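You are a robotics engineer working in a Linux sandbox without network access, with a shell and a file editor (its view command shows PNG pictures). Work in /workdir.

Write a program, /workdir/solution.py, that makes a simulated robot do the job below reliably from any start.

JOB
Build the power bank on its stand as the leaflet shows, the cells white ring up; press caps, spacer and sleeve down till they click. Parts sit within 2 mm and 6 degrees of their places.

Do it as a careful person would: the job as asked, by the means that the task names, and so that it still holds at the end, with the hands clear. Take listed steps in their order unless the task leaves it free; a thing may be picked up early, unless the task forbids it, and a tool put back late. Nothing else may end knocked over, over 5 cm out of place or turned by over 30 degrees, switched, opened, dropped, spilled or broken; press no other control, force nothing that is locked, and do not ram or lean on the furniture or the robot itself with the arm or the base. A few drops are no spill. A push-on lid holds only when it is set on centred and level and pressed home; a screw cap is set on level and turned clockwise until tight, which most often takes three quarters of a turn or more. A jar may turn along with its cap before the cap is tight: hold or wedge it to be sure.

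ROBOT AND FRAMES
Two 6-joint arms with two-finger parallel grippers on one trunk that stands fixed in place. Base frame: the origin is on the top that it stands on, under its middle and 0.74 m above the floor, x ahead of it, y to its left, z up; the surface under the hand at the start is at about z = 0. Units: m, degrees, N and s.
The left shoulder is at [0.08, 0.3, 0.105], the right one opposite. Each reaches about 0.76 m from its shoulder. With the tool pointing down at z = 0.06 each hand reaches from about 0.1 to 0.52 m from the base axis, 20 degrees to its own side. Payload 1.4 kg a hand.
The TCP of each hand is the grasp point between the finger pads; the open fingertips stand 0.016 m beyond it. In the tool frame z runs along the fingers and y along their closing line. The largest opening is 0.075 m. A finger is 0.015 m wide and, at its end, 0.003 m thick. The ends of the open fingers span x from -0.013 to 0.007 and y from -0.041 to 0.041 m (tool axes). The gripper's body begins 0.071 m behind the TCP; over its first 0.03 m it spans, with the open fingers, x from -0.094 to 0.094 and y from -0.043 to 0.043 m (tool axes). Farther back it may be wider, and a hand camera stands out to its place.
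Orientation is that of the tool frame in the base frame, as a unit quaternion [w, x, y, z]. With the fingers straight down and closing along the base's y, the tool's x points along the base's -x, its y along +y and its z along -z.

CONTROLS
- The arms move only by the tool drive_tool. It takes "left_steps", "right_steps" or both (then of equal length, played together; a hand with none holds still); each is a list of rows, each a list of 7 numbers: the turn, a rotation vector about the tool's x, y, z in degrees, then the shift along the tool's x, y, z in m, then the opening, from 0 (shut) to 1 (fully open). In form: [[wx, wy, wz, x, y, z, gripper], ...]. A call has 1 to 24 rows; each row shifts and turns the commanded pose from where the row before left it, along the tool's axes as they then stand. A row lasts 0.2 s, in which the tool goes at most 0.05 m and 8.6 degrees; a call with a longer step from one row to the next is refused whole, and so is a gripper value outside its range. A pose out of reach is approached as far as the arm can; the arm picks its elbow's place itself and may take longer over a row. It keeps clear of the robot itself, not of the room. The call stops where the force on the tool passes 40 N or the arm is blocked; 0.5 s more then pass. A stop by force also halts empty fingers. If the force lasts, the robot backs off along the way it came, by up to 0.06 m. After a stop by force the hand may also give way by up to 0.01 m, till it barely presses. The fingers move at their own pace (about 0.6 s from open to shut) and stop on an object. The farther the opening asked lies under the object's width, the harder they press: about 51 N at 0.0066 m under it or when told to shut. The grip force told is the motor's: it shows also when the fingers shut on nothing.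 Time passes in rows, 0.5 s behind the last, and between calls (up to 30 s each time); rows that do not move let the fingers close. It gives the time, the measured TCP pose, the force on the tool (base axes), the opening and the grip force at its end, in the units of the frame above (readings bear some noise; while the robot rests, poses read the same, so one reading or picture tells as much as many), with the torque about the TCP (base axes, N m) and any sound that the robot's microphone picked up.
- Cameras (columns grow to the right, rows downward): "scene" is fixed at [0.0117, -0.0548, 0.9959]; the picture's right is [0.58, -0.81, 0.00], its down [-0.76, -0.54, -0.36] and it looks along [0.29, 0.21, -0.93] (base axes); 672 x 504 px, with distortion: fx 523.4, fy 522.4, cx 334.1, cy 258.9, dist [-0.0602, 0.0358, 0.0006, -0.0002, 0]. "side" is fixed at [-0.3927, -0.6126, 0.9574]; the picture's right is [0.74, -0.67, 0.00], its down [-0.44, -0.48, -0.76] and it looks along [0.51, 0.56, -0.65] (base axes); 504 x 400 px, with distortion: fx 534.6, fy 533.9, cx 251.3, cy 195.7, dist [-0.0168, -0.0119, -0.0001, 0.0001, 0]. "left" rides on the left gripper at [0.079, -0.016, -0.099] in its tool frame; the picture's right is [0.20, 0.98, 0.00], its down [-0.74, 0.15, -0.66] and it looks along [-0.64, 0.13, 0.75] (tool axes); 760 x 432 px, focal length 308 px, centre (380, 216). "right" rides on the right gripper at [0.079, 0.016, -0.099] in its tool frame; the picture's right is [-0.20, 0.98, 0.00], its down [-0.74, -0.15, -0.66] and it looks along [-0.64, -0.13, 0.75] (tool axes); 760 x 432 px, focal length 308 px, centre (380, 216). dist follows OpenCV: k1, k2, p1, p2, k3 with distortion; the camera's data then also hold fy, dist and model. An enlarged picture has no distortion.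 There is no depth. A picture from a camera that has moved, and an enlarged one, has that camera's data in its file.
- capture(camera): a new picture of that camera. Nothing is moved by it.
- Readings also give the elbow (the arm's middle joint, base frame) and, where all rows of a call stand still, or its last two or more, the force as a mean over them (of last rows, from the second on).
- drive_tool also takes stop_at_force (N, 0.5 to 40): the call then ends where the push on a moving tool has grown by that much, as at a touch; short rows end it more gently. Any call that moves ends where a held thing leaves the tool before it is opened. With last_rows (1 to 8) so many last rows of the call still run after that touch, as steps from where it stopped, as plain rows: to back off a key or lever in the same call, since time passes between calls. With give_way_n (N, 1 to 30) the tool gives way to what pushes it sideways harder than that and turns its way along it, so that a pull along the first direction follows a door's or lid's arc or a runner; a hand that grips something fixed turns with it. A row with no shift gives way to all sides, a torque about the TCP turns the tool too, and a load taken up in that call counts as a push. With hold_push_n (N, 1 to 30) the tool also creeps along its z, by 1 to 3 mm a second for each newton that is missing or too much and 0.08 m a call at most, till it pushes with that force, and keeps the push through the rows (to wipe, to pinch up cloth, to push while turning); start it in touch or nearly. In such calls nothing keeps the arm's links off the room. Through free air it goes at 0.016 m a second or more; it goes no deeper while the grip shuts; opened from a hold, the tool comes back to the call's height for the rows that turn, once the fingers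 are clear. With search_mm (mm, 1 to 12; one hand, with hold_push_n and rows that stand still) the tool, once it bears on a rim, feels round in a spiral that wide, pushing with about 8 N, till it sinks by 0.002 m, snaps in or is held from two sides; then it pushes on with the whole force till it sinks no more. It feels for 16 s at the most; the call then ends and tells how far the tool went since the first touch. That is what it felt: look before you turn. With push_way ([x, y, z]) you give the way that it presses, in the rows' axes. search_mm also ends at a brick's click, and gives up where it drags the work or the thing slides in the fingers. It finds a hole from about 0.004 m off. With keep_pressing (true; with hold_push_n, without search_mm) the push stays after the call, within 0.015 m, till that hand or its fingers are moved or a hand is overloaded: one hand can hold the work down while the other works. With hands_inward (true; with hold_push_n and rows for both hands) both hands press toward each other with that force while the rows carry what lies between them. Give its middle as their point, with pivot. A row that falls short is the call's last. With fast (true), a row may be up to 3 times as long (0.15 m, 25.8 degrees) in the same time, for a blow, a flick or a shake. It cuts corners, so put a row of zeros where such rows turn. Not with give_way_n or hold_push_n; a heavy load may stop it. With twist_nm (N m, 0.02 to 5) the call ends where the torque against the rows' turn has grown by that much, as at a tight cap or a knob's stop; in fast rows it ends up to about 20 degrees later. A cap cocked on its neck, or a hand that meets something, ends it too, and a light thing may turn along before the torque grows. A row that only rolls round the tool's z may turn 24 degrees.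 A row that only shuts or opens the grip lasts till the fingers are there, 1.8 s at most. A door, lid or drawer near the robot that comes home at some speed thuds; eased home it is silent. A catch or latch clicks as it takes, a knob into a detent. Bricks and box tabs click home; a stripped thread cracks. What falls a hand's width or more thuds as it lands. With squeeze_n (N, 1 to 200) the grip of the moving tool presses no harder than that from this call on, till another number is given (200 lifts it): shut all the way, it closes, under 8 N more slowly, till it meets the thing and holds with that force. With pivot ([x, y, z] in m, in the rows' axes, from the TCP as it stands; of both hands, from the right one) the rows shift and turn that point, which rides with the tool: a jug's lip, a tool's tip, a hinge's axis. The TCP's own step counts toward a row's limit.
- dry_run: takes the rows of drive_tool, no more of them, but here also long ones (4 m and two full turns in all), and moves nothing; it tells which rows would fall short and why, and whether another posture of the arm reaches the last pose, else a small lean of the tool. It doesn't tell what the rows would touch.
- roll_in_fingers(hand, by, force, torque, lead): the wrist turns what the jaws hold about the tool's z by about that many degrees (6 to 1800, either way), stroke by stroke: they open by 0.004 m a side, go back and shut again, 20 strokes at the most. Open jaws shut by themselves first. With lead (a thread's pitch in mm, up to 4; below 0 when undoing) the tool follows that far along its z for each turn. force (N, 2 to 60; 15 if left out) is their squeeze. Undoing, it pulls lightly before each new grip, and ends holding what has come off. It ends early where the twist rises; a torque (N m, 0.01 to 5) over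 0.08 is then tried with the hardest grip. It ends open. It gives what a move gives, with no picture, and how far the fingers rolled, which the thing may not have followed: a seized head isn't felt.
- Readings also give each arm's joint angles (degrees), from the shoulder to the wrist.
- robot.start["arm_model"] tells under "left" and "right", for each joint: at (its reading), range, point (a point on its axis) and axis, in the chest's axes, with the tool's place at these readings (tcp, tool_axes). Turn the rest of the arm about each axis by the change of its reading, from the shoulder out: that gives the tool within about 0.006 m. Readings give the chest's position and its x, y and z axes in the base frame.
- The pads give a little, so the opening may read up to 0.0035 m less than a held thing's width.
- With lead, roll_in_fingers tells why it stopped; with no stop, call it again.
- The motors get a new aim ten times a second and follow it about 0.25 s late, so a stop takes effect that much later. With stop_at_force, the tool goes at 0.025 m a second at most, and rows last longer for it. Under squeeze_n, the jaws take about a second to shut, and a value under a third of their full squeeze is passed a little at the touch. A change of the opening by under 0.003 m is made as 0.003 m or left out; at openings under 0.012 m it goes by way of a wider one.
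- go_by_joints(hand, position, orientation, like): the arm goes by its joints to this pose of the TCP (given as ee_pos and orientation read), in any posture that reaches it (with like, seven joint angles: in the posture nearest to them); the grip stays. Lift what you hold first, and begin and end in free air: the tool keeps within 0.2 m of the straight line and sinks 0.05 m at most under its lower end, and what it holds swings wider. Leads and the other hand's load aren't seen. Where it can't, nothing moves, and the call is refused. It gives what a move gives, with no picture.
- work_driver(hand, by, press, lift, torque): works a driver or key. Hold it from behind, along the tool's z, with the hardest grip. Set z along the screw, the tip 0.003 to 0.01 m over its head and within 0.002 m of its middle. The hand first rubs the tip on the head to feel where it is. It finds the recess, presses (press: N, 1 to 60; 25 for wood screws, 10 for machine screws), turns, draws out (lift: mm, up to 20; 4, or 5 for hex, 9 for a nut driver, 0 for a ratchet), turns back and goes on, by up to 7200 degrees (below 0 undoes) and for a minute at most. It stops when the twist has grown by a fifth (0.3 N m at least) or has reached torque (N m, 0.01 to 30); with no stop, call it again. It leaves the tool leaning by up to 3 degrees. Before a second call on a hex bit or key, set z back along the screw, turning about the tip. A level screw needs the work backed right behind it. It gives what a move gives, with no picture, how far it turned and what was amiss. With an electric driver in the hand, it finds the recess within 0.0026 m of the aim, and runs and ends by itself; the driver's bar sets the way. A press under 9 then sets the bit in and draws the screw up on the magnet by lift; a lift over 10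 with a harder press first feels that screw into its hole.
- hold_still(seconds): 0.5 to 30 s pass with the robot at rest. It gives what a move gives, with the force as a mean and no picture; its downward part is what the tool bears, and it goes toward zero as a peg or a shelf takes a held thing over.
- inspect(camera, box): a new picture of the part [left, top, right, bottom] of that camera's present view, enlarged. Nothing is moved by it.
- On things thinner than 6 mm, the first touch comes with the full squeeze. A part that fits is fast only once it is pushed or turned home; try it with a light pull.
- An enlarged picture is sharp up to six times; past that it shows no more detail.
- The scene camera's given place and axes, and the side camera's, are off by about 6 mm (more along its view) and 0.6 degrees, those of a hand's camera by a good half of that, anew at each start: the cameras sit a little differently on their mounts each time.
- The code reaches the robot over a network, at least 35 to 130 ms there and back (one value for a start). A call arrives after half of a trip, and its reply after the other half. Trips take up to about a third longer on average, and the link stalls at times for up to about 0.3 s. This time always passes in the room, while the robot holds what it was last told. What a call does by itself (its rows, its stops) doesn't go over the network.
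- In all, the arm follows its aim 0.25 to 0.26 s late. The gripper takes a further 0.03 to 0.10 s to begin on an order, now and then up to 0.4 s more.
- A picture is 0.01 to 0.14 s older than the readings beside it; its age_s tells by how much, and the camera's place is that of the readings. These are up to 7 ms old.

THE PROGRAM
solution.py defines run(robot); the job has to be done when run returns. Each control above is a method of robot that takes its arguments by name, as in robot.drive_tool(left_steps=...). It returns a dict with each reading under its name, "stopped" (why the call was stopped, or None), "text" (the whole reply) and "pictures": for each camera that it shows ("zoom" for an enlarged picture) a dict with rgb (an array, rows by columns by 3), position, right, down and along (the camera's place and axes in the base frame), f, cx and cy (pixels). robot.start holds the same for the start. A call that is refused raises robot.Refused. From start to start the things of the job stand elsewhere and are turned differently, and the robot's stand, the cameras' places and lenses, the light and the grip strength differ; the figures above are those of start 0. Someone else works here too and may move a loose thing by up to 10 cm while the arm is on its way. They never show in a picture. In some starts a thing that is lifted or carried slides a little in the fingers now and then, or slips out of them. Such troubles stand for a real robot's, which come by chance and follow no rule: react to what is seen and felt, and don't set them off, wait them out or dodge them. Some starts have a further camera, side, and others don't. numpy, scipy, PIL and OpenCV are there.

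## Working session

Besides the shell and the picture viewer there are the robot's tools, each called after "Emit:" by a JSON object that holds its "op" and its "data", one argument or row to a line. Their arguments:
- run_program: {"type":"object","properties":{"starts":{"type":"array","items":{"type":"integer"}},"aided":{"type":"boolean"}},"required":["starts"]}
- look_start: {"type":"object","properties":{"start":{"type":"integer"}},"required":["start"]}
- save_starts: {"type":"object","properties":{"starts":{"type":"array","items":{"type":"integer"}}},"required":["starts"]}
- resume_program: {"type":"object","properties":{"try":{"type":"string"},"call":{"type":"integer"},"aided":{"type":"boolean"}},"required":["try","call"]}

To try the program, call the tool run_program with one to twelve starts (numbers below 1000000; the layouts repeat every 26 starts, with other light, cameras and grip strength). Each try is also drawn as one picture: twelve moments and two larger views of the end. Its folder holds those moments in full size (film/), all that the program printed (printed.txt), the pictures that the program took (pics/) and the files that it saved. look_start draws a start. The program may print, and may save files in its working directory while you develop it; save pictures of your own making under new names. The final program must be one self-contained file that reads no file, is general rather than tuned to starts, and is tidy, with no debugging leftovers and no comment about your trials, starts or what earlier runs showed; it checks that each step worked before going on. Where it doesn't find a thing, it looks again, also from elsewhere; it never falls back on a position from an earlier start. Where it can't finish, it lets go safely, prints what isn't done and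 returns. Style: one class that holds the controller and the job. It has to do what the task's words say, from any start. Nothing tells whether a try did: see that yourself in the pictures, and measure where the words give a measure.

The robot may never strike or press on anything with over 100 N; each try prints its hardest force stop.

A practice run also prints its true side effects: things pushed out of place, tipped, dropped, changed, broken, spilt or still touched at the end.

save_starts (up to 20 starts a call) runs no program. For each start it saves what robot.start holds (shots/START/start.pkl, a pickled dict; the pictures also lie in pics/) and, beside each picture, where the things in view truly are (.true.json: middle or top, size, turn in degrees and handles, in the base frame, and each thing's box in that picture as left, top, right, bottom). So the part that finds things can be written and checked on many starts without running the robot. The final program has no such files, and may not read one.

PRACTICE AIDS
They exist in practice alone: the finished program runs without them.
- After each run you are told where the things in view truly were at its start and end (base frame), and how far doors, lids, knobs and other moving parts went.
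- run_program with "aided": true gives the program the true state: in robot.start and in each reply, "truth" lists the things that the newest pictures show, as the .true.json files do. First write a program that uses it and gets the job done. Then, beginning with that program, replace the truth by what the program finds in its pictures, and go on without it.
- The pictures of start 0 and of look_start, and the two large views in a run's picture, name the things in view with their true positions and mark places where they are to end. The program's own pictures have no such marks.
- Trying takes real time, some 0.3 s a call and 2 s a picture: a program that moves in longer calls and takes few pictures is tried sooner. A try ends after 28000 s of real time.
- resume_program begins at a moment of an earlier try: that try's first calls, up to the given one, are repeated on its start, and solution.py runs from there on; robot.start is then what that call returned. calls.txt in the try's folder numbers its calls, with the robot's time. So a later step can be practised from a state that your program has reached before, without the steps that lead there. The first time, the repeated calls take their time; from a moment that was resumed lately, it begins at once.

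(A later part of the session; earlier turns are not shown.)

```bash
cd /workdir && cat src/a_geom.py src/b_arm.py src/c_shapes.py src/f_job.py
```

```text
"""Builds the power bank on its stand with two soft, camera-guided arms."""
import itertools
from types import SimpleNamespace as Record

import cv2
import numpy as np
from scipy.linalg import block_diag
from scipy.ndimage import grey_opening, map_coordinates
from scipy.spatial import ConvexHull
from scipy.spatial.transform import Rotation

MM = 1e-3
DEG = np.pi / 180
EX, EY, EZ = np.eye(3)


# ---------------------------------------------------------------- rigid motions

def rot(v):
    """Rotation matrix of a rotation vector."""
    return cv2.Rodrigues(np.asarray(v, float))[0]


def rotvec(R):
    return Rotation.from_matrix(R).as_rotvec()


def frame(R=None, p=None):
    X = np.eye(4)
    if R is not None:
        X[:3, :3] = R
    if p is not None:
        X[:3, 3] = p
    return X


def shift(x=0.0, y=0.0, z=0.0):
    return frame(p=(x, y, z))


def turn(axis, angle):
    return frame(rot(axis * angle))


def flat(x, y, z, yaw):
    return frame(rot(EZ * yaw), (x, y, z))


def inv(X):
    return frame(X[:3, :3].T, -X[:3, :3].T @ X[:3, 3])


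def apply(X, points):
    return np.asarray(points) @ X[:3, :3].T + X[:3, 3]


def nudge(X, d):
    """X shifted by d[:3] and turned by d[3:], both along its own axes."""
    return X @ frame(rot(d[3:]), d[:3])


def offset(A, B):
    """The d for which nudge(A, d) is B."""
    D = inv(A) @ B
    return np.r_[D[:3, 3], rotvec(D[:3, :3])]


def adjoint(X):
    """Carries a small shift and turn from the axes of X to those that X is given in."""
    R, p = X[:3, :3], X[:3, 3]
    return np.block([[R, np.cross(p, R.T).T], [np.zeros((3, 3)), R]])


def spread(*sigma):
    """Covariance of a pose from three shifts in mm and three turns in degrees."""
    return np.diag(np.multiply(sigma, [MM] * 3 + [DEG] * 3) ** 2)


def yaw_of(X):
    return np.arctan2(X[1, 0], X[0, 0])


def tilt_of(X):
    return np.arccos(np.clip(X[2, 2], -1, 1))


def unit(v):
    return v / np.maximum(np.linalg.norm(v, axis=-1, keepdims=True), 1e-12)


# ---------------------------------------------------------------- shapes (given in mm)

def rounded(length, width, radius, z, x=0.0, y=0.0, steps=4):
    """Level outline of a rectangle with rounded corners."""
    points = []
    for k, (sx, sy) in enumerate(((1, 1), (-1, 1), (-1, -1), (1, -1))):
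        a = (k + np.linspace(0, 1, steps + 1)) * np.pi / 2
        points.append(np.c_[x + sx * (length / 2 - radius) + radius * np.cos(a),
                            y + sy * (width / 2 - radius) + radius * np.sin(a), np.full(len(a), z)])
    return np.vstack(points) * MM


def disc(radius, z, x=0.0, y=0.0, steps=20, phase=0.0):
    a = (np.arange(steps) + phase) * 2 * np.pi / steps
    return np.c_[x + radius * np.cos(a), y + radius * np.sin(a), np.full(steps, z)] * MM


def slab(length, width, radius, z0, z1, bevel=0.0, x=0.0, y=0.0, steps=4):
    """Corner points of an upright prism whose upper and lower edges are bevelled."""
    rings = [(0, z0 + bevel), (0, z1 - bevel)]
    if bevel:
        rings += [(0.3 * bevel, z0 + 0.3 * bevel), (0.3 * bevel, z1 - 0.3 * bevel), (bevel, z0), (bevel, z1)]
    return np.vstack([rounded(length - 2 * d, width - 2 * d, max(radius - d, 0.01), z, x, y, steps)
                      for d, z in rings])


def planes(points):
    """Bounding planes (outward normal, offset) of the convex hull of the points."""
    return np.unique(ConvexHull(points).equations.round(5), axis=0)


def hidden(eye, points, bounds, margin):
    """Which points lie behind or in a convex body, grown by the margin, as seen from the eye."""
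    start = bounds[:, :3] @ eye + bounds[:, 3] - margin
    rate = (points - eye) @ bounds[:, :3].T
    t = -start / np.where(np.abs(rate) < 1e-12, 1e-12, rate)
    enter = np.where(rate < 0, t, 0).max(axis=1)
    leave = np.where(rate >= 0, t, 1).min(axis=1)
    return enter < np.minimum(leave, 1)


# ---------------------------------------------------------------- the arms

UPPER_ARM, FOREARM, WRIST_LINK = 0.264, np.array([0.245, 0.0, 0.06]), 0.074
SHOULDER = np.array([0.02, 0.0, 0.1051])
WRIST_TO_TCP = np.array([0.044, 0.0, 0.1662])
TOOL_AT_ZERO = np.array([[0.0, 0.0, 1.0], [0.0, 1.0, 0.0], [-1.0, 0.0, 0.0]])
BASES = {'left': np.array([0.06, 0.3, 0.0]), 'right': np.array([0.06, -0.3, 0.0])}
LIMITS = np.array([[-145, -86, -84, -87, -86, -116], [145, 115, 82, 87, 86, 116]]) * DEG


def about(axis, angle):
    """Rotation matrices about the x (0), y (1) or z (2) axis for an array of angles."""
    R = np.zeros(np.shape(angle) + (3, 3))
    i, j = (axis + 1) % 3, (axis + 2) % 3
    R[..., axis, axis] = 1
    R[..., i, i] = R[..., j, j] = np.cos(angle)
    R[..., j, i] = np.sin(angle)
    R[..., i, j] = -R[..., j, i]
    return R


def chain(base, q):
    """Tool poses and the shoulder, elbow, forearm end and wrist points for arrays of joint angles."""
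    q = np.asarray(q)
    R = about(2, q[..., 0])
    joints = [base + R @ SHOULDER]
    for k, link in ((1, EZ * UPPER_ARM), (2, FOREARM), (3, EX * WRIST_LINK)):
        R = R @ about(1, q[..., k])
        joints.append(joints[-1] + R @ link)
    R = R @ about(2, q[..., 4]) @ about(0, q[..., 5]) @ TOOL_AT_ZERO
    X = np.zeros(q.shape[:-1] + (4, 4))
    X[..., :3, :3], X[..., :3, 3], X[..., 3, 3] = R, joints[-1] + R @ WRIST_TO_TCP, 1
    return X, np.stack(joints, -2)


def forward(base, q):
    return chain(base, q)[0]


def inverse(base, X):
    """Joint angles (elbow up) for arrays of tool poses; NaN where the arm is too short."""
    R = X[..., :3, :3]
    w = X[..., :3, 3] - R @ WRIST_TO_TCP - base
    q1 = np.arctan2(w[..., 1], w[..., 0])
    M = about(2, -q1) @ R @ TOOL_AT_ZERO.T
    pitch = np.arctan2(-M[..., 2, 0], M[..., 0, 0])
    a = np.hypot(w[..., 0], w[..., 1]) - WRIST_LINK * np.cos(pitch) - SHOULDER[0]
    b = w[..., 2] + WRIST_LINK * np.sin(pitch) - SHOULDER[2]
    fore = np.linalg.norm(FOREARM)
    c = (a * a + b * b - UPPER_ARM ** 2 - fore ** 2) / (2 * UPPER_ARM * fore)
    bend = np.arccos(np.where(np.abs(c) < 0.98, c, np.nan))
    q2 = np.arctan2(a, b) - np.arctan2(fore * np.sin(bend), UPPER_ARM + fore * np.cos(bend))
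    q3 = bend - np.arctan2(FOREARM[0], FOREARM[2])
    return np.stack([q1, q2, q3, pitch - q2 - q3, np.arcsin(np.clip(M[..., 1, 0], -1, 1)),
                     np.arctan2(-M[..., 1, 2], M[..., 1, 1])], -1)


def slack(q):
    """Distance of the joint angles from their nearest limit; negative where they are out of reach."""
    return np.nan_to_num(np.minimum(q - LIMITS[0], LIMITS[1] - q).min(-1), nan=-1.0)


def jacobian(base, q):
    """Motion of the tool along and about its own axes for each joint."""
    X = forward(base, np.vstack([q, q + 1e-5 * np.eye(6)]))
    return np.array([offset(X[0], Y) for Y in X[1:]]).T / 1e-5


# ---------------------------------------------------------------- the parts

def model(bodies, loops=()):
    """A thing as convex bodies and level loops on the first of them. Each comes with the colour
    weights under which its inside is brighter than its surroundings (None: its outline is unused)."""
    corners = np.vstack([points for points, _ in bodies])
    return Record(bodies=bodies, loops=loops, bounds=[planes(points) for points, _ in bodies],
                  corners=corners[ConvexHull(corners).vertices], low=corners.min(0), high=corners.max(0))


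def jaws(width):
    """Both fingers in the tool's axes."""
    tip = [(5.8, 0, 16), (-4.6, 0, 16), (7, 1.7, 15.4), (6.8, 2.73, 15), (-4.6, 2, 15.4),
           (5, 0, -3), (-21.3, 0, -3), (6.8, 5.9, -3), (-19, 4, -3)]
    root = [(7.5, 0, -2), (-21, 0, -2), (7.5, 6.5, -2), (-21, 6.5, -2), (-55, 0, -32),
            (7.5, 0, -57), (-95, 0, -45), (-95, 30, -45), (7.5, 31, -45), (7.5, 31, -57)]
    return model([((np.array(points) * MM + EY * (width / 2 + 0.18 * MM)) * [1, side, 1], weights)
                  for points, weights in ((tip, DARK), (root, None)) for side in (1, -1)])


DARK, LIGHT = (-0.25, -0.45, -0.3), (0.7, -0.1, 0.4)
ROW = np.arange(-2, 3) * 21.0
PINS, PORTS = (-47.0, 47.0), (-26.0, 26.0)
MODELS = {
    'stand': model([(slab(150.1, 80.1, 5.4, 13.4, 13.8), (-0.1, -0.9, 1))],
                   [(rounded(121, 37.4, 16.4, 17), (0.5, 0.5, 0)), (rounded(114.8, 30.8, 13.1, 16.5), (-0.5, -0.5, 0))]),
    'foot cap': model([(np.vstack([slab(113.4, 29.4, 12.6, 0, 4.5, 0.6), slab(109.6, 26, 11, 5, 9.8, 0.3)]),
                        (-0.4, -0.4, -0.2))]),
    'plate': model([(slab(105.2, 21.4, 8.8, 0, 1.2), (1, -0.6, -0.4))] +
                   [(np.vstack([disc(5.8, 1.2, x), disc(5.2, 3, x)]), (-0.9, 0.1, 0.8)) for x in ROW]),
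    'spacer': model([(slab(106.2, 22.2, 8.9, 0, 22, 0.25, steps=3), LIGHT)],
                    [(disc(9.8, 22, x, steps=12, phase=0.5), DARK) for x in ROW]),
    'cell': model([(np.vstack([disc(8.7, 0), disc(9.2, 0.5), disc(9.2, 63.4), disc(8.9, 63.8)]), (0.5, -1, 0.6)),
                   (np.vstack([disc(4.1, 64), disc(4.1, 65)]), None)], [(disc(7.33, 64.2), (0, 1, 0))]),
    'bridge': model([(slab(109.6, 25.4, 10.7, 0, 10.3, 1), (1, -1, 0))],
                    [(rounded(6.2, 12.2, 1, 10.4, x), (0, 0.5, 0.5)) for x in ROW]),
    'board': model([(slab(101.8, 18.5, 5.8, 0, 1.6), (-1, 0.7, -0.2))] +
                   [(slab(14.2, 6.6, 0.3, 1.6, 10.2, 0, x, steps=1), (1, -0.8, 0)) for x in PORTS],
                   [(disc(1.85, 1.6, x), (1, -0.6, 0)) for x in PINS]),
    'sleeve': model([(slab(113.4, 29.4, 12.6, 0, 86), (-0.4, -0.6, 1))], [(rounded(111, 27, 11.4, 86), DARK)]),
    'top cap': model([(slab(113.4, 29.4, 12.6, 3.2, 7, 0.45), LIGHT), (slab(109.6, 26, 11, 0, 3.2), None)],
                     [(rounded(15.4, 7.4, 0.1, 7, x, steps=1), DARK) for x in PORTS] + [(disc(4.5, 7.5), DARK)]),
    'dust cap': model([(slab(20, 12, 2.6, 5, 9, 0.4), (1, -0.4, -0.6)), (slab(13.7, 6, 0.5, 0, 5), (1, -0.4, -0.6))]),
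}


# ---------------------------------------------------------------- the job

def part(kind, seats, lead, width, tips, squeeze, guides, clicks=False, rest=0.0):
    """Seats (x, z on the stand); how high over its seat the part first meets its place; the width and the
    fingertips' height at which it is held; the parts that show its place; the height at which it waits."""
    return Record(kind=kind, seats=[shift(x * MM, 0, z * MM) for x, z in seats], lead=lead * MM, width=width * MM,
                  tips=tips * MM, squeeze=squeeze, guides=guides, clicks=clicks, rest=rest * MM)


PARTS = {p.kind: p for p in (
    part('stand', [], 0, 80, 0, 0, ()),
    part('foot cap', [(0, 14)], 4, 29.4, 2.2, 20, ('stand',), True, 13),
    part('plate', [(0, 19)], 5, 21.4, -1, 15, ('stand',), rest=13),
    part('spacer', [(0, 21)], 6, 22, 10, 30, ('stand',), True),
    part('cell', [(x, 22) for x in ROW], 21, 18.4, 52, 25, ('spacer', 'stand')),
    part('bridge', [(0, 83)], 3, 25.4, 3.5, 25, ('spacer', 'stand', 'cell'), rest=2.5),
    part('board', [(0, 93.3)], 5, 18.5, -1, 15, ('bridge', 'stand'), rest=13),
    part('sleeve', [(0, 19.5)], 84, 29.4, 64, 30, ('bridge', 'stand', 'board'), True),
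    part('top cap', [(0, 101.5)], 4, 29.4, 3.5, 20, ('sleeve', 'stand'), True),
    part('dust cap', [(x, 103.5) for x in PORTS], 5, 12, 5, 15, ('top cap',), True))}
SEARCH_ORDER = ['stand', 'plate', 'sleeve', 'top cap', 'bridge', 'board', 'spacer', 'foot cap', 'dust cap'] + [
    'dust cap'] + ['cell'] * 5

DOWN = turn(EY, np.pi)
TIP = 16 * MM
SIGNS = {'left': np.array([-1, 1, 1, 1, 1, -1]), 'right': np.array([1, 1, 1, 1, -1, 1])}
FRICTION = np.array([0.4, 1.0, 0.75, 0.55, 0.45, 0.35]) * DEG
SCATTER = np.array([0.1, 0.2, 0.27, 0.15, 0.08, 0.13]) * DEG
BACK = np.array([1.3, 1.5, 1.8, 1.5, 1.3, 1.5]) * DEG
PLAY = 0.1 * DEG
STEP, STEP_TURN = 0.045, 8 * DEG


def grips(part):
    """Tool poses in the part's axes that hold it across its width, and their lean along its length."""
    leans = np.array([0, 10, -10, 20, -20, 30, -30, 40] * 2) * DEG
    return np.array([flat(0, 0, part.tips + 4 * MM * abs(np.sin(lean)), np.pi * (k >= len(leans) / 2))
                     @ turn(EY, -lean) @ DOWN @ shift(z=-TIP) for k, lean in enumerate(leans)]), leans


def symmetries(kind):
    return np.array([turn(EZ, a * DEG) for a in range(0, 360, 15 if kind == 'cell' else 180)])


def eased(count):
    return (1 - np.cos(np.arange(1, count + 1) * np.pi / count)) / 2


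def best_turns(rates, miss):
    """The joint turns, the shoulder's left out, that promise the least miss when their own scatter is counted."""
    options = []
    for chosen in itertools.product((0, 1), (0,), (0, 1), (0, 1), (0, 1), (0, 1)):
        A = rates * chosen
        turns = -np.linalg.solve(A.T @ A + 20 * np.eye(6), A.T @ miss)
        if any(chosen):
            options.append((np.sum((miss + A @ turns) ** 2) + 0.4 * np.sum((A * SCATTER) ** 2), turns * chosen))
    return min(options, key=lambda option: option[0])[1]


def level_spread(X, *sigma):
    """A spread along the base's axes, carried into those of the pose X."""
    A = adjoint(frame(X[:3, :3].T))
    return A @ spread(*sigma) @ A.T
```

```bash
cd /workdir && sed -n 1,330p src/g_class.py
```

```text
class PowerBankBuilder:
    """Keeps one Kalman estimate of the arms' errors, the cameras and the parts, and builds by it."""

    def __init__(self, robot):
        self.robot, self.reading = robot, robot.start
        self.cov, self.nodes = np.zeros((0, 0)), []
        self.hands = [self.new_hand(name) for name in BASES]
        self.scene = self.new_camera('scene', None, spread(7, 7, 12, 0.7, 0.7, 0.7))
        self.things = [self.new_node(kind, None, None, np.eye(6), shape=MODELS[kind], part=PARTS[kind], built=False)
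                       for kind in SEARCH_ORDER]
        self.stand = self.things[0]
        self.heights = np.full(COLUMNS.shape[:2], np.inf)
        self.field = None

    # ------------------------------------------------------------ the estimate

    def new_node(self, kind, parent, pose, cov, **more):
        node = Record(kind=kind, parent=parent, pose=pose, slot=slice(len(self.cov), len(self.cov) + len(cov)), **more)
        self.cov = block_diag(self.cov, cov)
        self.nodes.append(node)
        return node

    def new_hand(self, name):
        """A hand's errors are a lasting offset and a passing play for each joint."""
        hand = self.new_node('hand', None, None, np.diag(np.repeat([2 * DEG, PLAY], 6) ** 2), name=name,
                             base=BASES[name], error=np.zeros((2, 6)), read=self.joints(name),
                             friction=FRICTION, lag_cov=np.tile(np.diag([0.5 * DEG, 0.15 * DEG]) ** 2, (6, 1, 1)), opening=0.075, held=None)
        hand.aim = hand.read
        hand.camera = self.new_camera(name, hand, spread(4, 4, 4, 0.4, 0.4, 0.4))
        return hand

    def new_camera(self, name, parent, cov):
        picture = self.robot.start['pictures'][name]
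        gain = table_gain(picture['rgb'])
        return self.new_node('camera', parent, inv(self.pose(parent)) @ camera_pose(picture), cov, name=name,
                             gain=np.ones(3) if gain is None else gain, f=picture['f'],
                             centre=np.array([picture['cx'], picture['cy']]), size=np.array(picture['rgb'].shape[1::-1]))

    def pose(self, node):
        if node is None:
            return np.eye(4)
        if node.kind == 'hand':
            return forward(node.base, node.read + node.error.sum(0))
        return self.pose(node.parent) @ node.pose

    def rates(self, node):
        """How a node moves, in its own axes, with each error of the estimate."""
        if node is None:
            return np.zeros((6, len(self.cov)))
        rates = self.rates(node.parent)
        if node.kind == 'hand':
            rates[:, node.slot] = np.tile(jacobian(node.base, node.read + node.error.sum(0)), 2)
        else:
            rates = adjoint(inv(node.pose)) @ rates
            rates[:, node.slot] += np.eye(6)
        return rates

    def relative(self, a, b):
        """The pose of b in the axes of a, and its rates."""
        Z = inv(self.pose(a)) @ self.pose(b)
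        return Z, self.rates(b) - adjoint(inv(Z)) @ self.rates(a)

    def uncertainty(self, a, b):
        H = self.relative(a, b)[1]
        return H @ self.cov @ H.T

    def update(self, H, information, pull):
        PH = self.cov @ H.T
        gain = PH @ np.linalg.inv(np.eye(len(H)) + information @ H @ PH)
        self.cov = self.cov - gain @ information @ PH.T
        self.cov = (self.cov + self.cov.T) / 2
        change = gain @ pull
        for node in self.nodes:
            if node.kind == 'hand':
                node.error = node.error + change[node.slot].reshape(2, 6)
            elif node.pose is not None:
                node.pose = nudge(node.pose, change[node.slot])

    def expect(self, a, b, X, *sigma):
        """Takes it as measured that b has the pose X in the axes of a."""
        Z, H = self.relative(a, b)
        information = np.linalg.inv(spread(*sigma))
        self.update(H, information, information @ offset(Z, X))

    def restart(self, node, parent, pose, cov):
        node.parent, node.pose = parent, pose
        self.cov[node.slot], self.cov[:, node.slot] = 0, 0
        self.cov[node.slot, node.slot] = cov

    def redefine(self, node, parent, pose, H):
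        T = np.eye(len(self.cov))
        T[node.slot] = H
        node.parent, node.pose, self.cov = parent, pose, T @ self.cov @ T.T

    def attach(self, node, parent):
        self.redefine(node, parent, *self.relative(parent, node))

    def loosen(self, node, cov):
        self.cov[node.slot, node.slot] += cov

    def found(self, *kinds):
        return [t for t in self.things if t.pose is not None and (not kinds or t.kind in kinds)]

    # ------------------------------------------------------------ seeing

    def photograph(self, hand, things=()):
        """A view from the hand: all of it, or enlarged to the given things."""
        camera = hand.camera
        low, high = np.zeros(2), camera.size
        if things:
            where = np.vstack([pixels(camera, apply(self.relative(camera, t)[0], t.shape.corners)) for t in things])
            where = np.clip(where, 0, camera.size)
            half = camera.size / 2 * np.clip(np.max((np.ptp(where, axis=0) + 40) / camera.size), 0.25, 1)
            middle = np.clip((where.min(0) + where.max(0)) / 2, half, camera.size - half)
            low, high = middle - half, middle + half
        picture = self.robot.inspect(camera=hand.name, box=np.r_[low, high].tolist())['pictures']['zoom']
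        gain = table_gain(picture['rgb'])
        camera.gain = camera.gain if gain is None else gain
        return Record(image=picture['rgb'] * camera.gain.astype(np.float32), f=picture['f'], camera=camera,
                      centre=np.array([picture['cx'], picture['cy']]) - 0.5,
                      fingers=[(inv(camera.pose), jaws(self.width(hand)), 1.0 * MM)])

    def overview(self):
        """A sharp view from the scene camera."""
        whole = self.robot.capture(camera='scene')['pictures']['scene']
        tile = self.scene.size / 3
        boxes = [np.clip(np.r_[tile * at - 3, tile * np.add(at, 1) + 3], 0, np.tile(self.scene.size, 2))
                 for at in itertools.product(range(3), repeat=2)]
        view = mosaic(whole, [self.robot.inspect(camera='scene', box=b.tolist())['pictures']['zoom'] for b in boxes], 3)
        view.camera, view.fingers = self.scene, []
        self.loosen(self.scene, spread(0.5, 0.5, 0.5, 0.03, 0.03, 0.03))
        return view

    def kept(self, view):
        """Ties a hand's view to the place where it was taken, so that it still serves after the hand has moved."""
        node = self.new_node('camera', view.camera, np.eye(4), np.zeros((6, 6)))
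        self.attach(node, None)
        view.camera = node
        return view

    def blockers(self, view, thing, Z):
        """The fingers and the things that may stand before the given one in the view."""
        def extent(X, shape):
            middle = apply(X, (shape.low + shape.high) / 2)
            return unit(middle), np.arcsin(min(np.linalg.norm(shape.high - shape.low) / 2 / np.linalg.norm(middle), 1))

        way, size = extent(Z, thing.shape)
        blockers, to_camera = list(view.fingers), inv(self.pose(view.camera))
        for other in self.found():
            Y = to_camera @ self.pose(other)
            other_way, other_size = extent(Y, other.shape)
            open_to_view = other is thing or other is self.stand or (other.kind, thing.kind) == ('foot cap', 'plate')
            if not open_to_view and way @ other_way > np.cos(size + other_size):
                blockers.append((Y, other.shape, 0.5 * MM))
        return blockers

    def absorb(self, view, thing, fit):
        Z, H = self.relative(view.camera, thing)
        slop = spread(0.1, 0.1, 0.15, 0.3, 0.3, 100) if thing.kind == 'cell' else spread(0.1, 0.1, 0.15, 0.2, 0.1, 0.1)
        soften = np.linalg.inv((5 if thing is self.stand else 1) * np.eye(6) + fit.information @ slop)
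        self.update(H, soften @ fit.information, soften @ (fit.information @ offset(Z, fit.pose) + fit.pull))

    def observe(self, view, thing, least=0.6):
        """Corrects the estimate by how the thing shows in the view; tells whether it does."""
        Z, H = self.relative(view.camera, thing)
        if not np.any(inside(view, pixels(view, apply(Z, thing.shape.corners)))):
            return False
        prior = 1.5 * H @ self.cov @ H.T + spread(0.4, 0.4, 0.4, 0.3, 0.3, 0.3)
        fit = fit_pose(view, Z, thing.shape, prior, self.blockers(view, thing, Z))
        good = fit is not None and fit.match >= least and fit.share >= 0.15
        self.note('observe', view, thing, Z, fit, good)
        if good:
            self.absorb(view, thing, fit)
        return good

    def study_fingers(self, hand):
        """Finds where the camera sits on the hand, from the fingertips in its view."""
        tips = Record(kind='fingers', parent=hand, pose=np.eye(4), shape=jaws(self.width(hand)))
        for _ in range(2):
            view = self.photograph(hand) if _ == 0 else self.photograph_tips(hand)
            Z, H = self.relative(hand.camera, hand)
            fit = fit_pose(view, Z, tips.shape, 1.5 * H @ self.cov @ H.T + spread(0.3, 0.3, 0.3, 0.1, 0.1, 0.1))
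            self.note('fingers', view, tips, Z, fit, fit is not None and fit.match > 0.85)
            if fit is not None and fit.match > 0.85:
                self.absorb(view, hand, fit)

    def photograph_tips(self, hand):
        shape = model(jaws(self.width(hand)).bodies[:2])
        tips = self.new_node('tips', hand, np.eye(4), np.zeros((6, 6)), shape=shape)
        return self.photograph(hand, [tips])

    def candidates(self, view, kind, count):
        """Fits of a kind of thing at the places where its colour shows, each with a score."""
        eye, shape = self.pose(view.camera), MODELS[kind]
        coarse = view.coarse = getattr(view, 'coarse', None) or shrunk(view, view.f / 1050)
        rests = [shift(z=PARTS[kind].rest)] + ([lying(shape)] if kind == 'sleeve' else [])
        spin = 0.01 if kind == 'cell' else 5
        sigma = (5, 5, 7, 0.7, 0.7, spin) if view.camera is self.scene else (6, 6, 10, 2.5, 2.5, spin)
        found = []
        for X in (X for rest in rests for X in likely_places(coarse, eye, kind, rest, count + 3)):
            if self.taken(X, shape):
                continue
            fit = fit_pose(view, inv(eye) @ X, shape, level_spread(X, *sigma), view.fingers)
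            if fit is not None:
                found.append(Record(view=view, fit=fit, place=X, score=fit.match * min(1, fit.share / 0.7)))
        return found

    def taken(self, X, shape):
        """Whether a known thing or the robot itself is where the shape would be."""
        middle = apply(X, (shape.low + shape.high) / 2)
        return (any(prism_distance(self.pose(t), t.shape.high, t.shape.high[2], middle) < 0.012 for t in self.found())
                or any(prism_distance(Y, (r, r), height, middle) < 0 for Y, r, height in FIXTURES))

    def search(self, views):
        """Looks for the missing things in the views."""
        options = {}
        for thing in (t for t in self.things if t.pose is None):
            if thing.kind not in options:
                count = SEARCH_ORDER.count(thing.kind)
                options[thing.kind] = sorted((c for view in views for c in self.candidates(view, thing.kind, count)
                                              if c.score > 0.62), key=lambda c: c.score + 0.1 * (c.view.camera is self.scene))
            while options[thing.kind] and thing.pose is None:
                best = options[thing.kind].pop()
                eye = self.pose(best.view.camera)
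                X = eye @ best.fit.pose
                way = X[:3, 3] - eye[:3, 3]
                rest = flat(*(eye[:3, 3] + way * (best.place[2, 3] - eye[2, 3]) / way[2]),
                            yaw_of(X) - yaw_of(best.place)) @ frame(best.place[:3, :3])
                if not self.taken(rest, thing.shape):
                    sigma = (40, 40, 2.5 if thing.kind == 'bridge' else 0.4, 0.3, 0.3, 0.01 if thing.kind == 'cell' else 10)
                    self.restart(thing, None, rest, level_spread(rest, *sigma))
                    self.absorb(best.view, thing, best.fit)
                    self.note('adopt', best.view, thing, best.fit.pose, best.fit, True)
                    for view in views:
                        if view is not best.view:
                            self.observe(view, thing, 0.7)

    def carve(self, view):
        """Notes as free whatever the view looks through on its way to the table or a known thing."""
        eye = self.pose(view.camera)
        coarse = getattr(view, 'coarse', None) or shrunk(view, view.f / 1050)
        ground = cv2.morphologyEx(coloured(coarse, 'table', 'card').astype(np.uint8), cv2.MORPH_OPEN, np.ones((3, 3), np.uint8))
        for thing in self.found():
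            corners = apply(inv(eye) @ self.pose(thing), thing.shape.corners)
            if (view.camera is self.scene or thing.shape.high[2] < 0.02) and corners[:, 2].min() > 0.03:
                hull = cv2.convexHull(np.rint(pixels(coarse, corners)).astype(np.int32))
                cv2.fillConvexPoly(ground, hull, 1)
                cv2.polylines(ground, [hull], True, 1, int(0.012 * coarse.f / corners[:, 2].mean()) + 1)
        ground = cv2.morphologyEx(ground, cv2.MORPH_CLOSE, np.ones((7, 7), np.uint8))
        self.heights = np.minimum(self.heights, free_heights(coarse, eye, ground > 0))
        for thing in self.found():
            self.heights[prism_distance(self.pose(thing), thing.shape.high, 1, FEET + 0.03 * EZ) < 0.012] = 0
        self.field = None

    def survey(self):
        """Folds the arms and finds the parts and the free room."""
        views = []
        for hand in self.hands:
            bearing = hand.read[0]
            self.move(hand, [self.stance(hand, bearing, 0.32, 10), self.stance(hand, bearing)])
            self.study_fingers(hand)
        for inward in (0, 45):
            for hand in self.hands:
                self.move(hand, [self.stance(hand, -np.sign(hand.base[1]) * inward * DEG)])
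            views += [self.kept(self.photograph(hand)) for hand in self.hands] + [self.overview()]
        self.search(views)
        for view in views:
            self.carve(view)

    # ------------------------------------------------------------ moving

    def joints(self, name):
        angles = np.array(self.reading[name + '_joint angles'])[[0, 1, 3, 4, 5, 6]]
        return (angles - [0, 0, 90, 0, 90, 0]) * SIGNS[name] * DEG

    def width(self, hand):
        return self.reading[hand.name + '_width']

    def take_reading(self, reading):
        """A joint that has turned has a new play, and its offset has changed a little."""
        self.reading = reading
        for hand in self.hands:
            read = self.joints(hand.name)
            travel, hand.read = np.abs(read - hand.read), read
            stays = np.exp(-travel / (0.6 * DEG))
            keep = np.ones(len(self.cov))
            keep[hand.slot] = np.r_[np.ones(6), stays]
            self.cov *= np.outer(keep, keep)
            hand.error[1] *= stays
            drift = (0.15 * DEG) ** 2 * (travel + 0.5 * travel[1:4].sum())
            self.loosen(hand, np.diag(np.r_[drift, PLAY ** 2 * (1 - stays ** 2)]))

    def send(self, hand, aims, **options):
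        """Leads the arm's command through the given joint angles, a row for each."""
        rows, aim = [], hand.aim
        for goal in aims:
            for count in itertools.count(1):
                X = forward(hand.base, np.linspace(aim, goal, count + 1))
                steps = np.array([offset(A, B) for A, B in zip(X, X[1:])])
                if np.all(np.linalg.norm(steps.reshape(-1, 2, 3), axis=2) <= [STEP * 1.08, STEP_TURN * 1.05]):
                    break
            rows += [[*(d[3:] / DEG).tolist(), *d[:3].tolist(), hand.opening / 0.075] for d in steps]
            aim = goal
        for first in range(0, len(rows), 24):
            self.take_reading(self.robot.drive_tool(**{hand.name + '_steps': rows[first:first + 24]}, **options))
            if self.reading['stopped'] or 'out of reach' in self.reading['text']:
                hand.aim, hand.lag_cov[:, 0, 0] = hand.read, DEG ** 2
                raise RuntimeError(f'the {hand.name} arm was stopped: {self.reading["stopped"] or "out of reach"}')
        hand.aim = aim

    def follow(self, hand, goals, scatter=2.0, **options):
        """Leads each joint through the goals, ahead of them by the angle that its friction takes. What is
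        missed at the end corrects the tracked command and the friction, unless scatter is None (in touch)."""
        goals = np.array(goals)
        still = np.abs(goals - hand.read).max(0) < 0.06 * DEG
        aims, at, side, run, total = [], hand.read, np.zeros(6), np.zeros(6), 0
        for goal in goals:
            way = np.where(still | (np.abs(goal - at) < 1e-6), side, np.sign(goal - at))
            run, total = np.abs(goal - at) + run * (way == side), total + np.abs(goal - at).max()
            at, side = goal, way
            aims.append(np.clip(goal + hand.friction * side, *LIMITS))
        self.send(hand, aims, **options)
        hand.lag_cov += np.diag([0.2 * DEG, 0.12 * DEG]) ** 2 * total
        if scatter:
            rates = np.c_[np.ones(6), side] * (run > 0.8 * DEG)[:, None]
            PH = np.einsum('jab,jb->ja', hand.lag_cov, rates)
            gain = PH / (np.sum(PH * rates, 1) + (scatter * SCATTER) ** 2)[:, None]
            change = gain * np.clip(goals[-1] - hand.read, -2 * DEG, 2 * DEG)[:, None]
```

```bash
cd /workdir && sed -n 330,640p src/g_class.py
```

```text
            change = gain * np.clip(goals[-1] - hand.read, -2 * DEG, 2 * DEG)[:, None]
            hand.lag_cov -= gain[:, :, None] * PH[:, None]
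            hand.aim = hand.aim - change[:, 0]
            hand.friction = np.clip(hand.friction + change[:, 1], 0.3 * FRICTION, 2 * FRICTION)

    def move(self, hand, stops, pace=1.0, **options):
        """Turns the joints to each stop in turn, easing in and out."""
        goals = [hand.read]
        for stop in stops:
            X = forward(hand.base, np.linspace(goals[-1], stop, 5))
            length = np.linalg.norm(np.reshape([offset(A, B) for A, B in zip(X, X[1:])], (-1, 2, 3)), axis=2).sum(0)
            count = int(np.max(length / [STEP, STEP_TURN]) * 1.6 / pace) + 2
            goals += list(goals[-1] + np.outer(eased(count), stop - goals[-1]))
        self.follow(hand, goals[1:], **options)

    def glide(self, hand, X, speed=0.03, **options):
        """Takes the tool along a straight line to the pose X."""
        start = self.pose(hand)
        d = offset(start, X)
        count = int(max(np.linalg.norm(d[:3]), 0.15 * np.linalg.norm(d[3:])) / speed / 0.2) + 3
        self.follow(hand, [self.posture(hand, nudge(start, t * d)) for t in eased(count)], **options)

    def approach(self, hand, goal):
        """Brings the joints that are off the goal to it, slowly and always from the same side."""
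        back = BACK * (np.abs(goal - hand.read) > 1e-9)
        start = np.maximum(goal - back, LIMITS[0])
        self.follow(hand, [*(hand.read + np.outer(eased(3 + int(np.abs(start - hand.read).max() / (3 * DEG))), start - hand.read)),
                           *(goal + np.outer(np.linspace(1, 0, 10) ** 2, start - goal))], 1.0)

    def lower(self, hand, X, within=0.7 * MM):
        """Takes the tool straight down to the pose X, and mends its height with the shoulder."""
        self.glide(hand, X, 0.02)
        for _ in range(6):
            self.note('lowered', offset(X, self.pose(hand)))
            high = self.pose(hand)[2, 3] - X[2, 3]
            if abs(high) < within:
                return
            self.approach(hand, hand.read + np.eye(6)[1] * high / self.reach(hand))

    def reach(self, hand):
        """The shoulder's lever."""
        return np.linalg.norm(self.pose(hand)[:2, 3] - hand.base[:2]) - SHOULDER[0]

    def grip(self, hand, opening, **options):
        hand.opening = float(np.clip(opening, 0, 0.075))
        self.send(hand, [hand.aim], **options)

    def posture(self, hand, X):
        """The joint readings that bring the tool to the pose X, or as near to it as they can."""
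        inward = unit((hand.base - X[:3, 3]) * [1, 1, 0])
        for k in range(30):
            q = inverse(hand.base, frame(p=inward * 0.01 * k) @ X)
            if np.all(np.isfinite(q)):
                return np.clip(q - hand.error.sum(0), LIMITS[0] + DEG, LIMITS[1] - DEG)
        raise RuntimeError('a pose is out of reach')

    def stance(self, hand, bearing, radius=0.2, lean=3):
        """The folded arm, its hand over everything on the table."""
        return inverse(hand.base, flat(*hand.base, bearing) @ shift(radius, 0, 0.165) @ turn(EY, -lean * DEG) @ DOWN)

    def clearance(self, hand, q, ignore=(), width=None, load=None, other=True):
        """The room that the arm has to spare in each posture."""
        if self.field is None:
            self.field = distance_field(self.heights)
        carried = hand_balls(max(hand.opening, self.width(hand)) if width is None else width)
        load = load or hand.held and (hand.held.pose, hand.held.shape)
        if load:
            carried = np.vstack([carried, load_balls(*load)])
        centres, radii, spare = arm_balls(hand.base, np.nan_to_num(q) + hand.error.sum(0), carried)
        gaps = np.minimum(room_distance(self.field, centres) + 0.005, centres[..., 2] + 0.01 * (radii < 0.004))
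        for X, radius, height in FIXTURES:
            gaps = np.minimum(gaps, prism_distance(X, (radius, radius), height, centres))
        for thing in self.found():
            if thing is not hand.held and not any(thing is t for t in ignore):
                gaps = np.minimum(gaps, prism_distance(self.pose(thing), thing.shape.high, thing.shape.high[2], centres))
        if other:
            mate = self.mate(hand)
            for centre, radius, _ in zip(*arm_balls(mate.base, mate.read + mate.error.sum(0), ROUGH_HAND)):
                gaps = np.minimum(gaps, np.linalg.norm(centres - centre, axis=-1) - radius - 0.01)
        return (gaps - radii - spare).min(-1)

    def mate(self, hand):
        return self.hands[hand is self.hands[0]]

    def route(self, hand, goal):
        """Stops on a clear way to the goal: lifted and drawn in as far as the things on the way demand."""
        def lifted(q):
            X = forward(hand.base, q + hand.error.sum(0))
            inward = unit((hand.base - X[:3, 3]) * [1, 1, 0])
            room = max(np.linalg.norm(X[:2, 3] - hand.base[:2]) - 0.2, -0.1)
            return [q] + [self.posture(hand, frame(p=EZ * up + inward * min(back, room)) @ X)
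                          for up in (0.03, 0.06, 0.1, 0.15, 0.2) for back in (0, 0.06, 0.14, 0.3) if back < 2 * up]

        ends = np.array([hand.read, goal])
        tips, slim = forward(hand.base, ends)[:, :3, 3], np.minimum(self.clearance(hand, ends), 0.02)

        def spare(a, b):
            q = np.linspace(a, b, int(np.abs(b - a).max() / (4 * DEG)) + 3)
            away = np.linalg.norm(forward(hand.base, q)[:, None, :3, 3] - tips, axis=2)
            wanted = np.minimum(slim - 0.003 + 0.12 * away, 0.022).min(1)
            return min((self.clearance(hand, q) - wanted).min(), 0)

        def length(a, b):
            return np.abs((b - a) * [2, 3, 2, 1, 1, 0.7]).max() + 0.1 * (a is not b)

        starts, finishes = ([(q, spare(end, q) if k else 0) for k, q in enumerate(lifted(end))] for end in ends)
        ways = sorted(itertools.product(starts, finishes), key=lambda w: (
            length(starts[0][0], w[0][0]) + length(w[0][0], w[1][0]) + length(w[1][0], finishes[0][0])))
        best, stops = -np.inf, None
        for (a, room_a), (b, room_b) in ways:
            if min(room_a, room_b) > best and (room := min(room_a, room_b, spare(a, b))) > best:
                best, stops = room, [a, b, goal]
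            if best == 0:
                break
        self.note('route', hand, best, stops)
        return [q for q, before in zip(stops, [hand.read] + stops) if np.abs(q - before).max() > 1e-9], best

    def travel(self, hand, goal):
        stops, room = self.route(hand, goal)
        if room < -0.02:
            raise RuntimeError(f'the {hand.name} arm has no clear way')
        if stops:
            self.move(hand, stops, 0.8 if hand.held else 1.0)

    def park(self, hand):
        """Folds the arm and swings it outward as far as there is room."""
        stances = np.array([self.stance(hand, np.sign(hand.base[1]) * a * DEG) for a in (60, 45, 30, 15, 0)])
        room = np.minimum(self.clearance(hand, stances, other=False), 0.03)
        if np.abs(stances - hand.read).max(1).min() > 2 * DEG or np.abs(stances[room.argmax(), 0] - hand.read[0]) > 20 * DEG:
            self.travel(hand, stances[room.argmax()])

    # ------------------------------------------------------------ choosing grips

    def strain(self, hand, X, rise):
        """How awkward it is to take the tool to each of the poses X, straight down from so much higher."""
        room = np.minimum(*(slack(inverse(hand.base, shift(z=z) @ X) - hand.error.sum(0)) for z in (0, rise)))
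        near = np.maximum(0.17 - np.linalg.norm(X[..., :2, 3] - hand.base[:2], axis=-1), 0)
        return (np.maximum(9 * DEG - room, 0) / (4 * DEG)) ** 2 + 50 * (room < 2.5 * DEG) + (near / 0.015) ** 2

    def crowding(self, hand, X, rise, cost, **how):
        """Adds to the costs of the tool poses X for the lack of room round the hand."""
        usable = cost < 100
        if usable.any():
            q = np.stack([inverse(hand.base, shift(z=z) @ X[usable]) for z in (0, rise)]) - hand.error.sum(0)
            room = self.clearance(hand, q, other=False, **how).min(0)
            cost[usable] += (np.maximum(0.004 - room, 0) / 0.004) ** 2
        return cost

    def plan(self, thing, seat):
        """The hand, turn of the thing's axes and grip for the next leg, and the spot on the table where that
        leg ends if the seat can't be reached in one."""
        part, turns = thing.part, symmetries(thing.kind)
        G, leans = grips(part)
        lean_cost = (leans / (22 * DEG)) ** 2
        rise = thing.shape.high[2] - part.tips + 0.012
        picks = self.pose(thing) @ turns[:, None] @ G
        sets = self.pose(self.stand) @ seat @ G
        pick_cost = np.array([self.crowding(h, picks, rise, self.strain(h, picks, rise), ignore=[thing],
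                                            width=part.width + 0.014) for h in self.hands]) + lean_cost
        built = [t for t in self.found() if t.built] + [thing, self.stand]
        set_cost = np.array([self.crowding(h, sets, part.lead, self.strain(h, sets, part.lead + 0.012), ignore=built,
                                           width=part.width) for h in self.hands]) + lean_cost
        total = pick_cost + set_cost[:, None]
        h, i, k = np.unravel_index(total.argmin(), total.shape)
        best = Record(hand=self.hands[h], turn=turns[i], grip=G[k], spot=None, cost=total.min())
        if best.cost > 8 and thing.kind not in ('plate', 'board'):
            spots = self.free_spots(thing)
            poses = spots[:, None, None] @ turns[:, None] @ G
            spot_cost = np.array([self.strain(h, poses, rise) for h in self.hands])
            first = spot_cost + pick_cost.min(1)[:, None, None]
            second = (spot_cost + lean_cost + set_cost[:, None, None]).min((0, 2, 3))
            total = first + second[:, None, None] + 6
            if total.min() < best.cost:
                h, s, j, k = np.unravel_index(total.argmin(), total.shape)
                best = Record(hand=self.hands[h], turn=turns[pick_cost[h, :, k].argmin()], grip=G[k],
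                              spot=spots[s] @ turns[j], cost=total.min())
        self.note('plan', thing, best, leans[k])
        return best

    def free_spots(self, thing, count=40):
        """Poses on the bare table with the most room round them."""
        points = FEET[::5, ::5].reshape(-1, 3)
        points = points[(points[:, 0] > 0.14) & (points[:, 0] < 0.42) & (np.abs(points[:, 1] - 0.1) < 0.3)]
        yaws = [0] if thing.kind == 'cell' else np.arange(0, 180, 30) * DEG
        spots = np.array([flat(x, y, 0, yaw) for x, y, _ in points for yaw in yaws])
        line = spots[:, None, :3, 3] + spots[:, None, :3, 0] * np.linspace(-1, 1, 5)[:, None] * (thing.shape.high[0] - 0.009)
        line[..., 2] = 0.005
        room = room_distance(self.field, line)
        for other in self.found():
            if other is not thing:
                margin = 0.03 * (other.part.rest > 0) + 0.02 * (other.shape.high[2] > 0.05 or other is self.stand)
                room = np.minimum(room, prism_distance(self.pose(other), other.shape.high, 1, line) - margin)
        room = room.min(1)
        return spots[room >= min(0.045, np.sort(room)[-count:][0])]

    # ------------------------------------------------------------ handling

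    def look(self, hand, things, zoom=True):
        view = self.photograph(hand, things if zoom else ())
        return view, [self.observe(view, thing) for thing in things]

    def pick(self, hand, thing, grip):
        part = thing.part
        depth = thing.shape.high[2] - part.tips
        hand.opening = part.width + 0.016
        doubt = np.sqrt(np.trace(self.uncertainty(hand, thing)[:3, :3]))
        self.travel(hand, self.posture(hand, shift(z=depth + 0.03 + 2 * doubt) @ self.pose(thing) @ grip))
        self.loosen(thing, level_spread(self.pose(thing), 3, 3, 0.3, 0.2, 0.2, 0.01 if thing.kind == 'cell' else 3))
        view, (seen,) = self.look(hand, [thing], zoom=False)
        if not seen:
            thing.pose = None
            raise RuntimeError(f'the {thing.kind} is not where it was')
        self.move(hand, [self.posture(hand, shift(z=depth + 0.012) @ self.pose(thing) @ grip)], 0.3)
        self.look(hand, [thing])
        self.lower(hand, self.pose(thing) @ grip)
        self.grip(hand, 0, squeeze_n=part.squeeze)
        self.note('width', thing, self.width(hand))
        if abs(self.width(hand) - part.width + 1 * MM) > 3 * MM:
            self.grip(hand, part.width + 0.016)
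            self.glide(hand, shift(z=depth + 0.02) @ self.pose(hand))
            raise RuntimeError(f'the {thing.kind} was not gripped well')
        slide = offset(inv(grip), self.relative(hand, thing)[0]) * [1, 0, 1, 0, 1, 0]
        self.restart(thing, hand, nudge(inv(grip), slide), spread(1, 0.3, 1, 1, 1.5, 0.01 if thing.kind == 'cell' else 0.5))
        hand.held = thing
        self.glide(hand, shift(z=0.025) @ self.pose(hand), 0.04)

    def release(self, hand, parent, gap=0.007):
        thing, hand.held = hand.held, None
        self.attach(thing, parent)
        self.grip(hand, self.width(hand) + gap)
        return thing

    def rise(self, hand, height):
        self.glide(hand, shift(z=height) @ self.pose(hand), 0.04)

    def entry(self, thing, seat, height=0.0):
        """The pose of the held thing at which it first meets its place."""
        base = self.found(thing.part.guides[0])[0]
        origin = self.pose(base) if base is self.stand else self.pose(base) @ inv(base.part.seats[0])
        place = apply(origin, seat[:3, 3] + EZ * thing.part.lead)
        return frame(self.pose(self.stand)[:3, :3], place) @ shift(z=height) @ turn(EZ, yaw_of(inv(self.pose(self.stand)) @ origin))

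    def crossing(self, hand, seat, q):
        """The posture, and the held thing's miss, when the shoulder alone lowers it from q to its entry."""
        q, to_entry = q.copy(), inv(self.entry(hand.held, seat))
        for _ in range(3):
            X = forward(hand.base, np.array([q, q + [0, 1e-4, 0, 0, 0, 0]]) + hand.error.sum(0))
            z = (to_entry @ X @ hand.held.pose)[:, 2, 3]
            q[1] -= z[0] * 1e-4 / (z[1] - z[0])
        return q, offset(np.eye(4), to_entry @ forward(hand.base, q + hand.error.sum(0)) @ hand.held.pose)

    def align(self, hand, seat, guides):
        """Sets all joints but the shoulder for the entry, so that the last descent needs that joint alone.
        Each round turns just the joints whose own scatter is less than the miss that they mend."""
        thing = hand.held
        ends = max(thing.shape.high[0] - 0.01, 0.003)
        weights = np.array([1, 1, 0, 0.03, 0.03, ends]) / MM
        goal = self.posture(hand, self.entry(thing, seat) @ inv(thing.pose))
        goal[1] -= 0.008 / self.reach(hand)
        for attempt in range(12):
            self.approach(hand, goal)
            if not self.look(hand, [thing] + guides)[1][0]:
                raise RuntimeError(f'the {thing.kind} has slipped')
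            miss = self.crossing(hand, seat, hand.read)[1]
            lateral = np.hypot(miss[0], abs(miss[1]) + ends * abs(miss[5]))
            self.note('align', thing, miss, lateral)
            if lateral < (0.7 + 0.05 * attempt) * MM and np.linalg.norm(miss[3:5]) < 1.3 * DEG:
                return
            rates = np.array([self.crossing(hand, seat, hand.read + 1e-3 * e)[1] - miss for e in np.eye(6)]).T / 1e-3
            goal = hand.read + best_turns(rates * weights[:, None], miss * weights)
            gap = (self.crossing(hand, seat, goal)[0][1] - goal[1]) * self.reach(hand)
            if not 0.0055 < gap < 0.013:
                goal[1] += (gap - 0.008) / self.reach(hand)

    def insert(self, hand, seat):
        thing = hand.held
        guides = [t for t in self.found(*thing.part.guides) if t.built or t is self.stand]
        self.travel(hand, self.posture(hand, self.entry(thing, seat, 0.022) @ inv(thing.pose)))
        self.loosen(thing, spread(1.5, 0.1, 1.5, 0.5, 3, 0.01))
        self.look(hand, [thing] + guides, zoom=False)
        self.align(hand, seat, guides)
        q, _ = self.crossing(hand, seat, hand.read)
        q[1] += 0.006 / self.reach(hand)
        self.follow(hand, hand.read + np.outer(eased(8), q - hand.read), scatter=None)
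        self.note('entered', thing, offset(seat, self.relative(self.stand, thing)[0]))

    def press(self, hand, force):
        """Sends the command on down past what the tool bears on, till it clicks or pushes with the force."""
        X, clicked = forward(hand.base, hand.aim), False
        for depth in np.arange(1, 14) * 0.006:
            self.send(hand, [inverse(hand.base, shift(z=-depth) @ X)] * 2)
            push = self.reading[hand.name + '_contact_force'][2]
            self.note('press', depth, push / 1000, self.pose(hand)[2, 3])
            clicked = 'snap' in self.reading['text']
            if clicked or push > force:
                break
        self.send(hand, [inverse(hand.base, shift(z=-d) @ X) for d in np.linspace(depth, 0, 4)[1:]])
        return clicked

    def note(self, *what):
        pass
```

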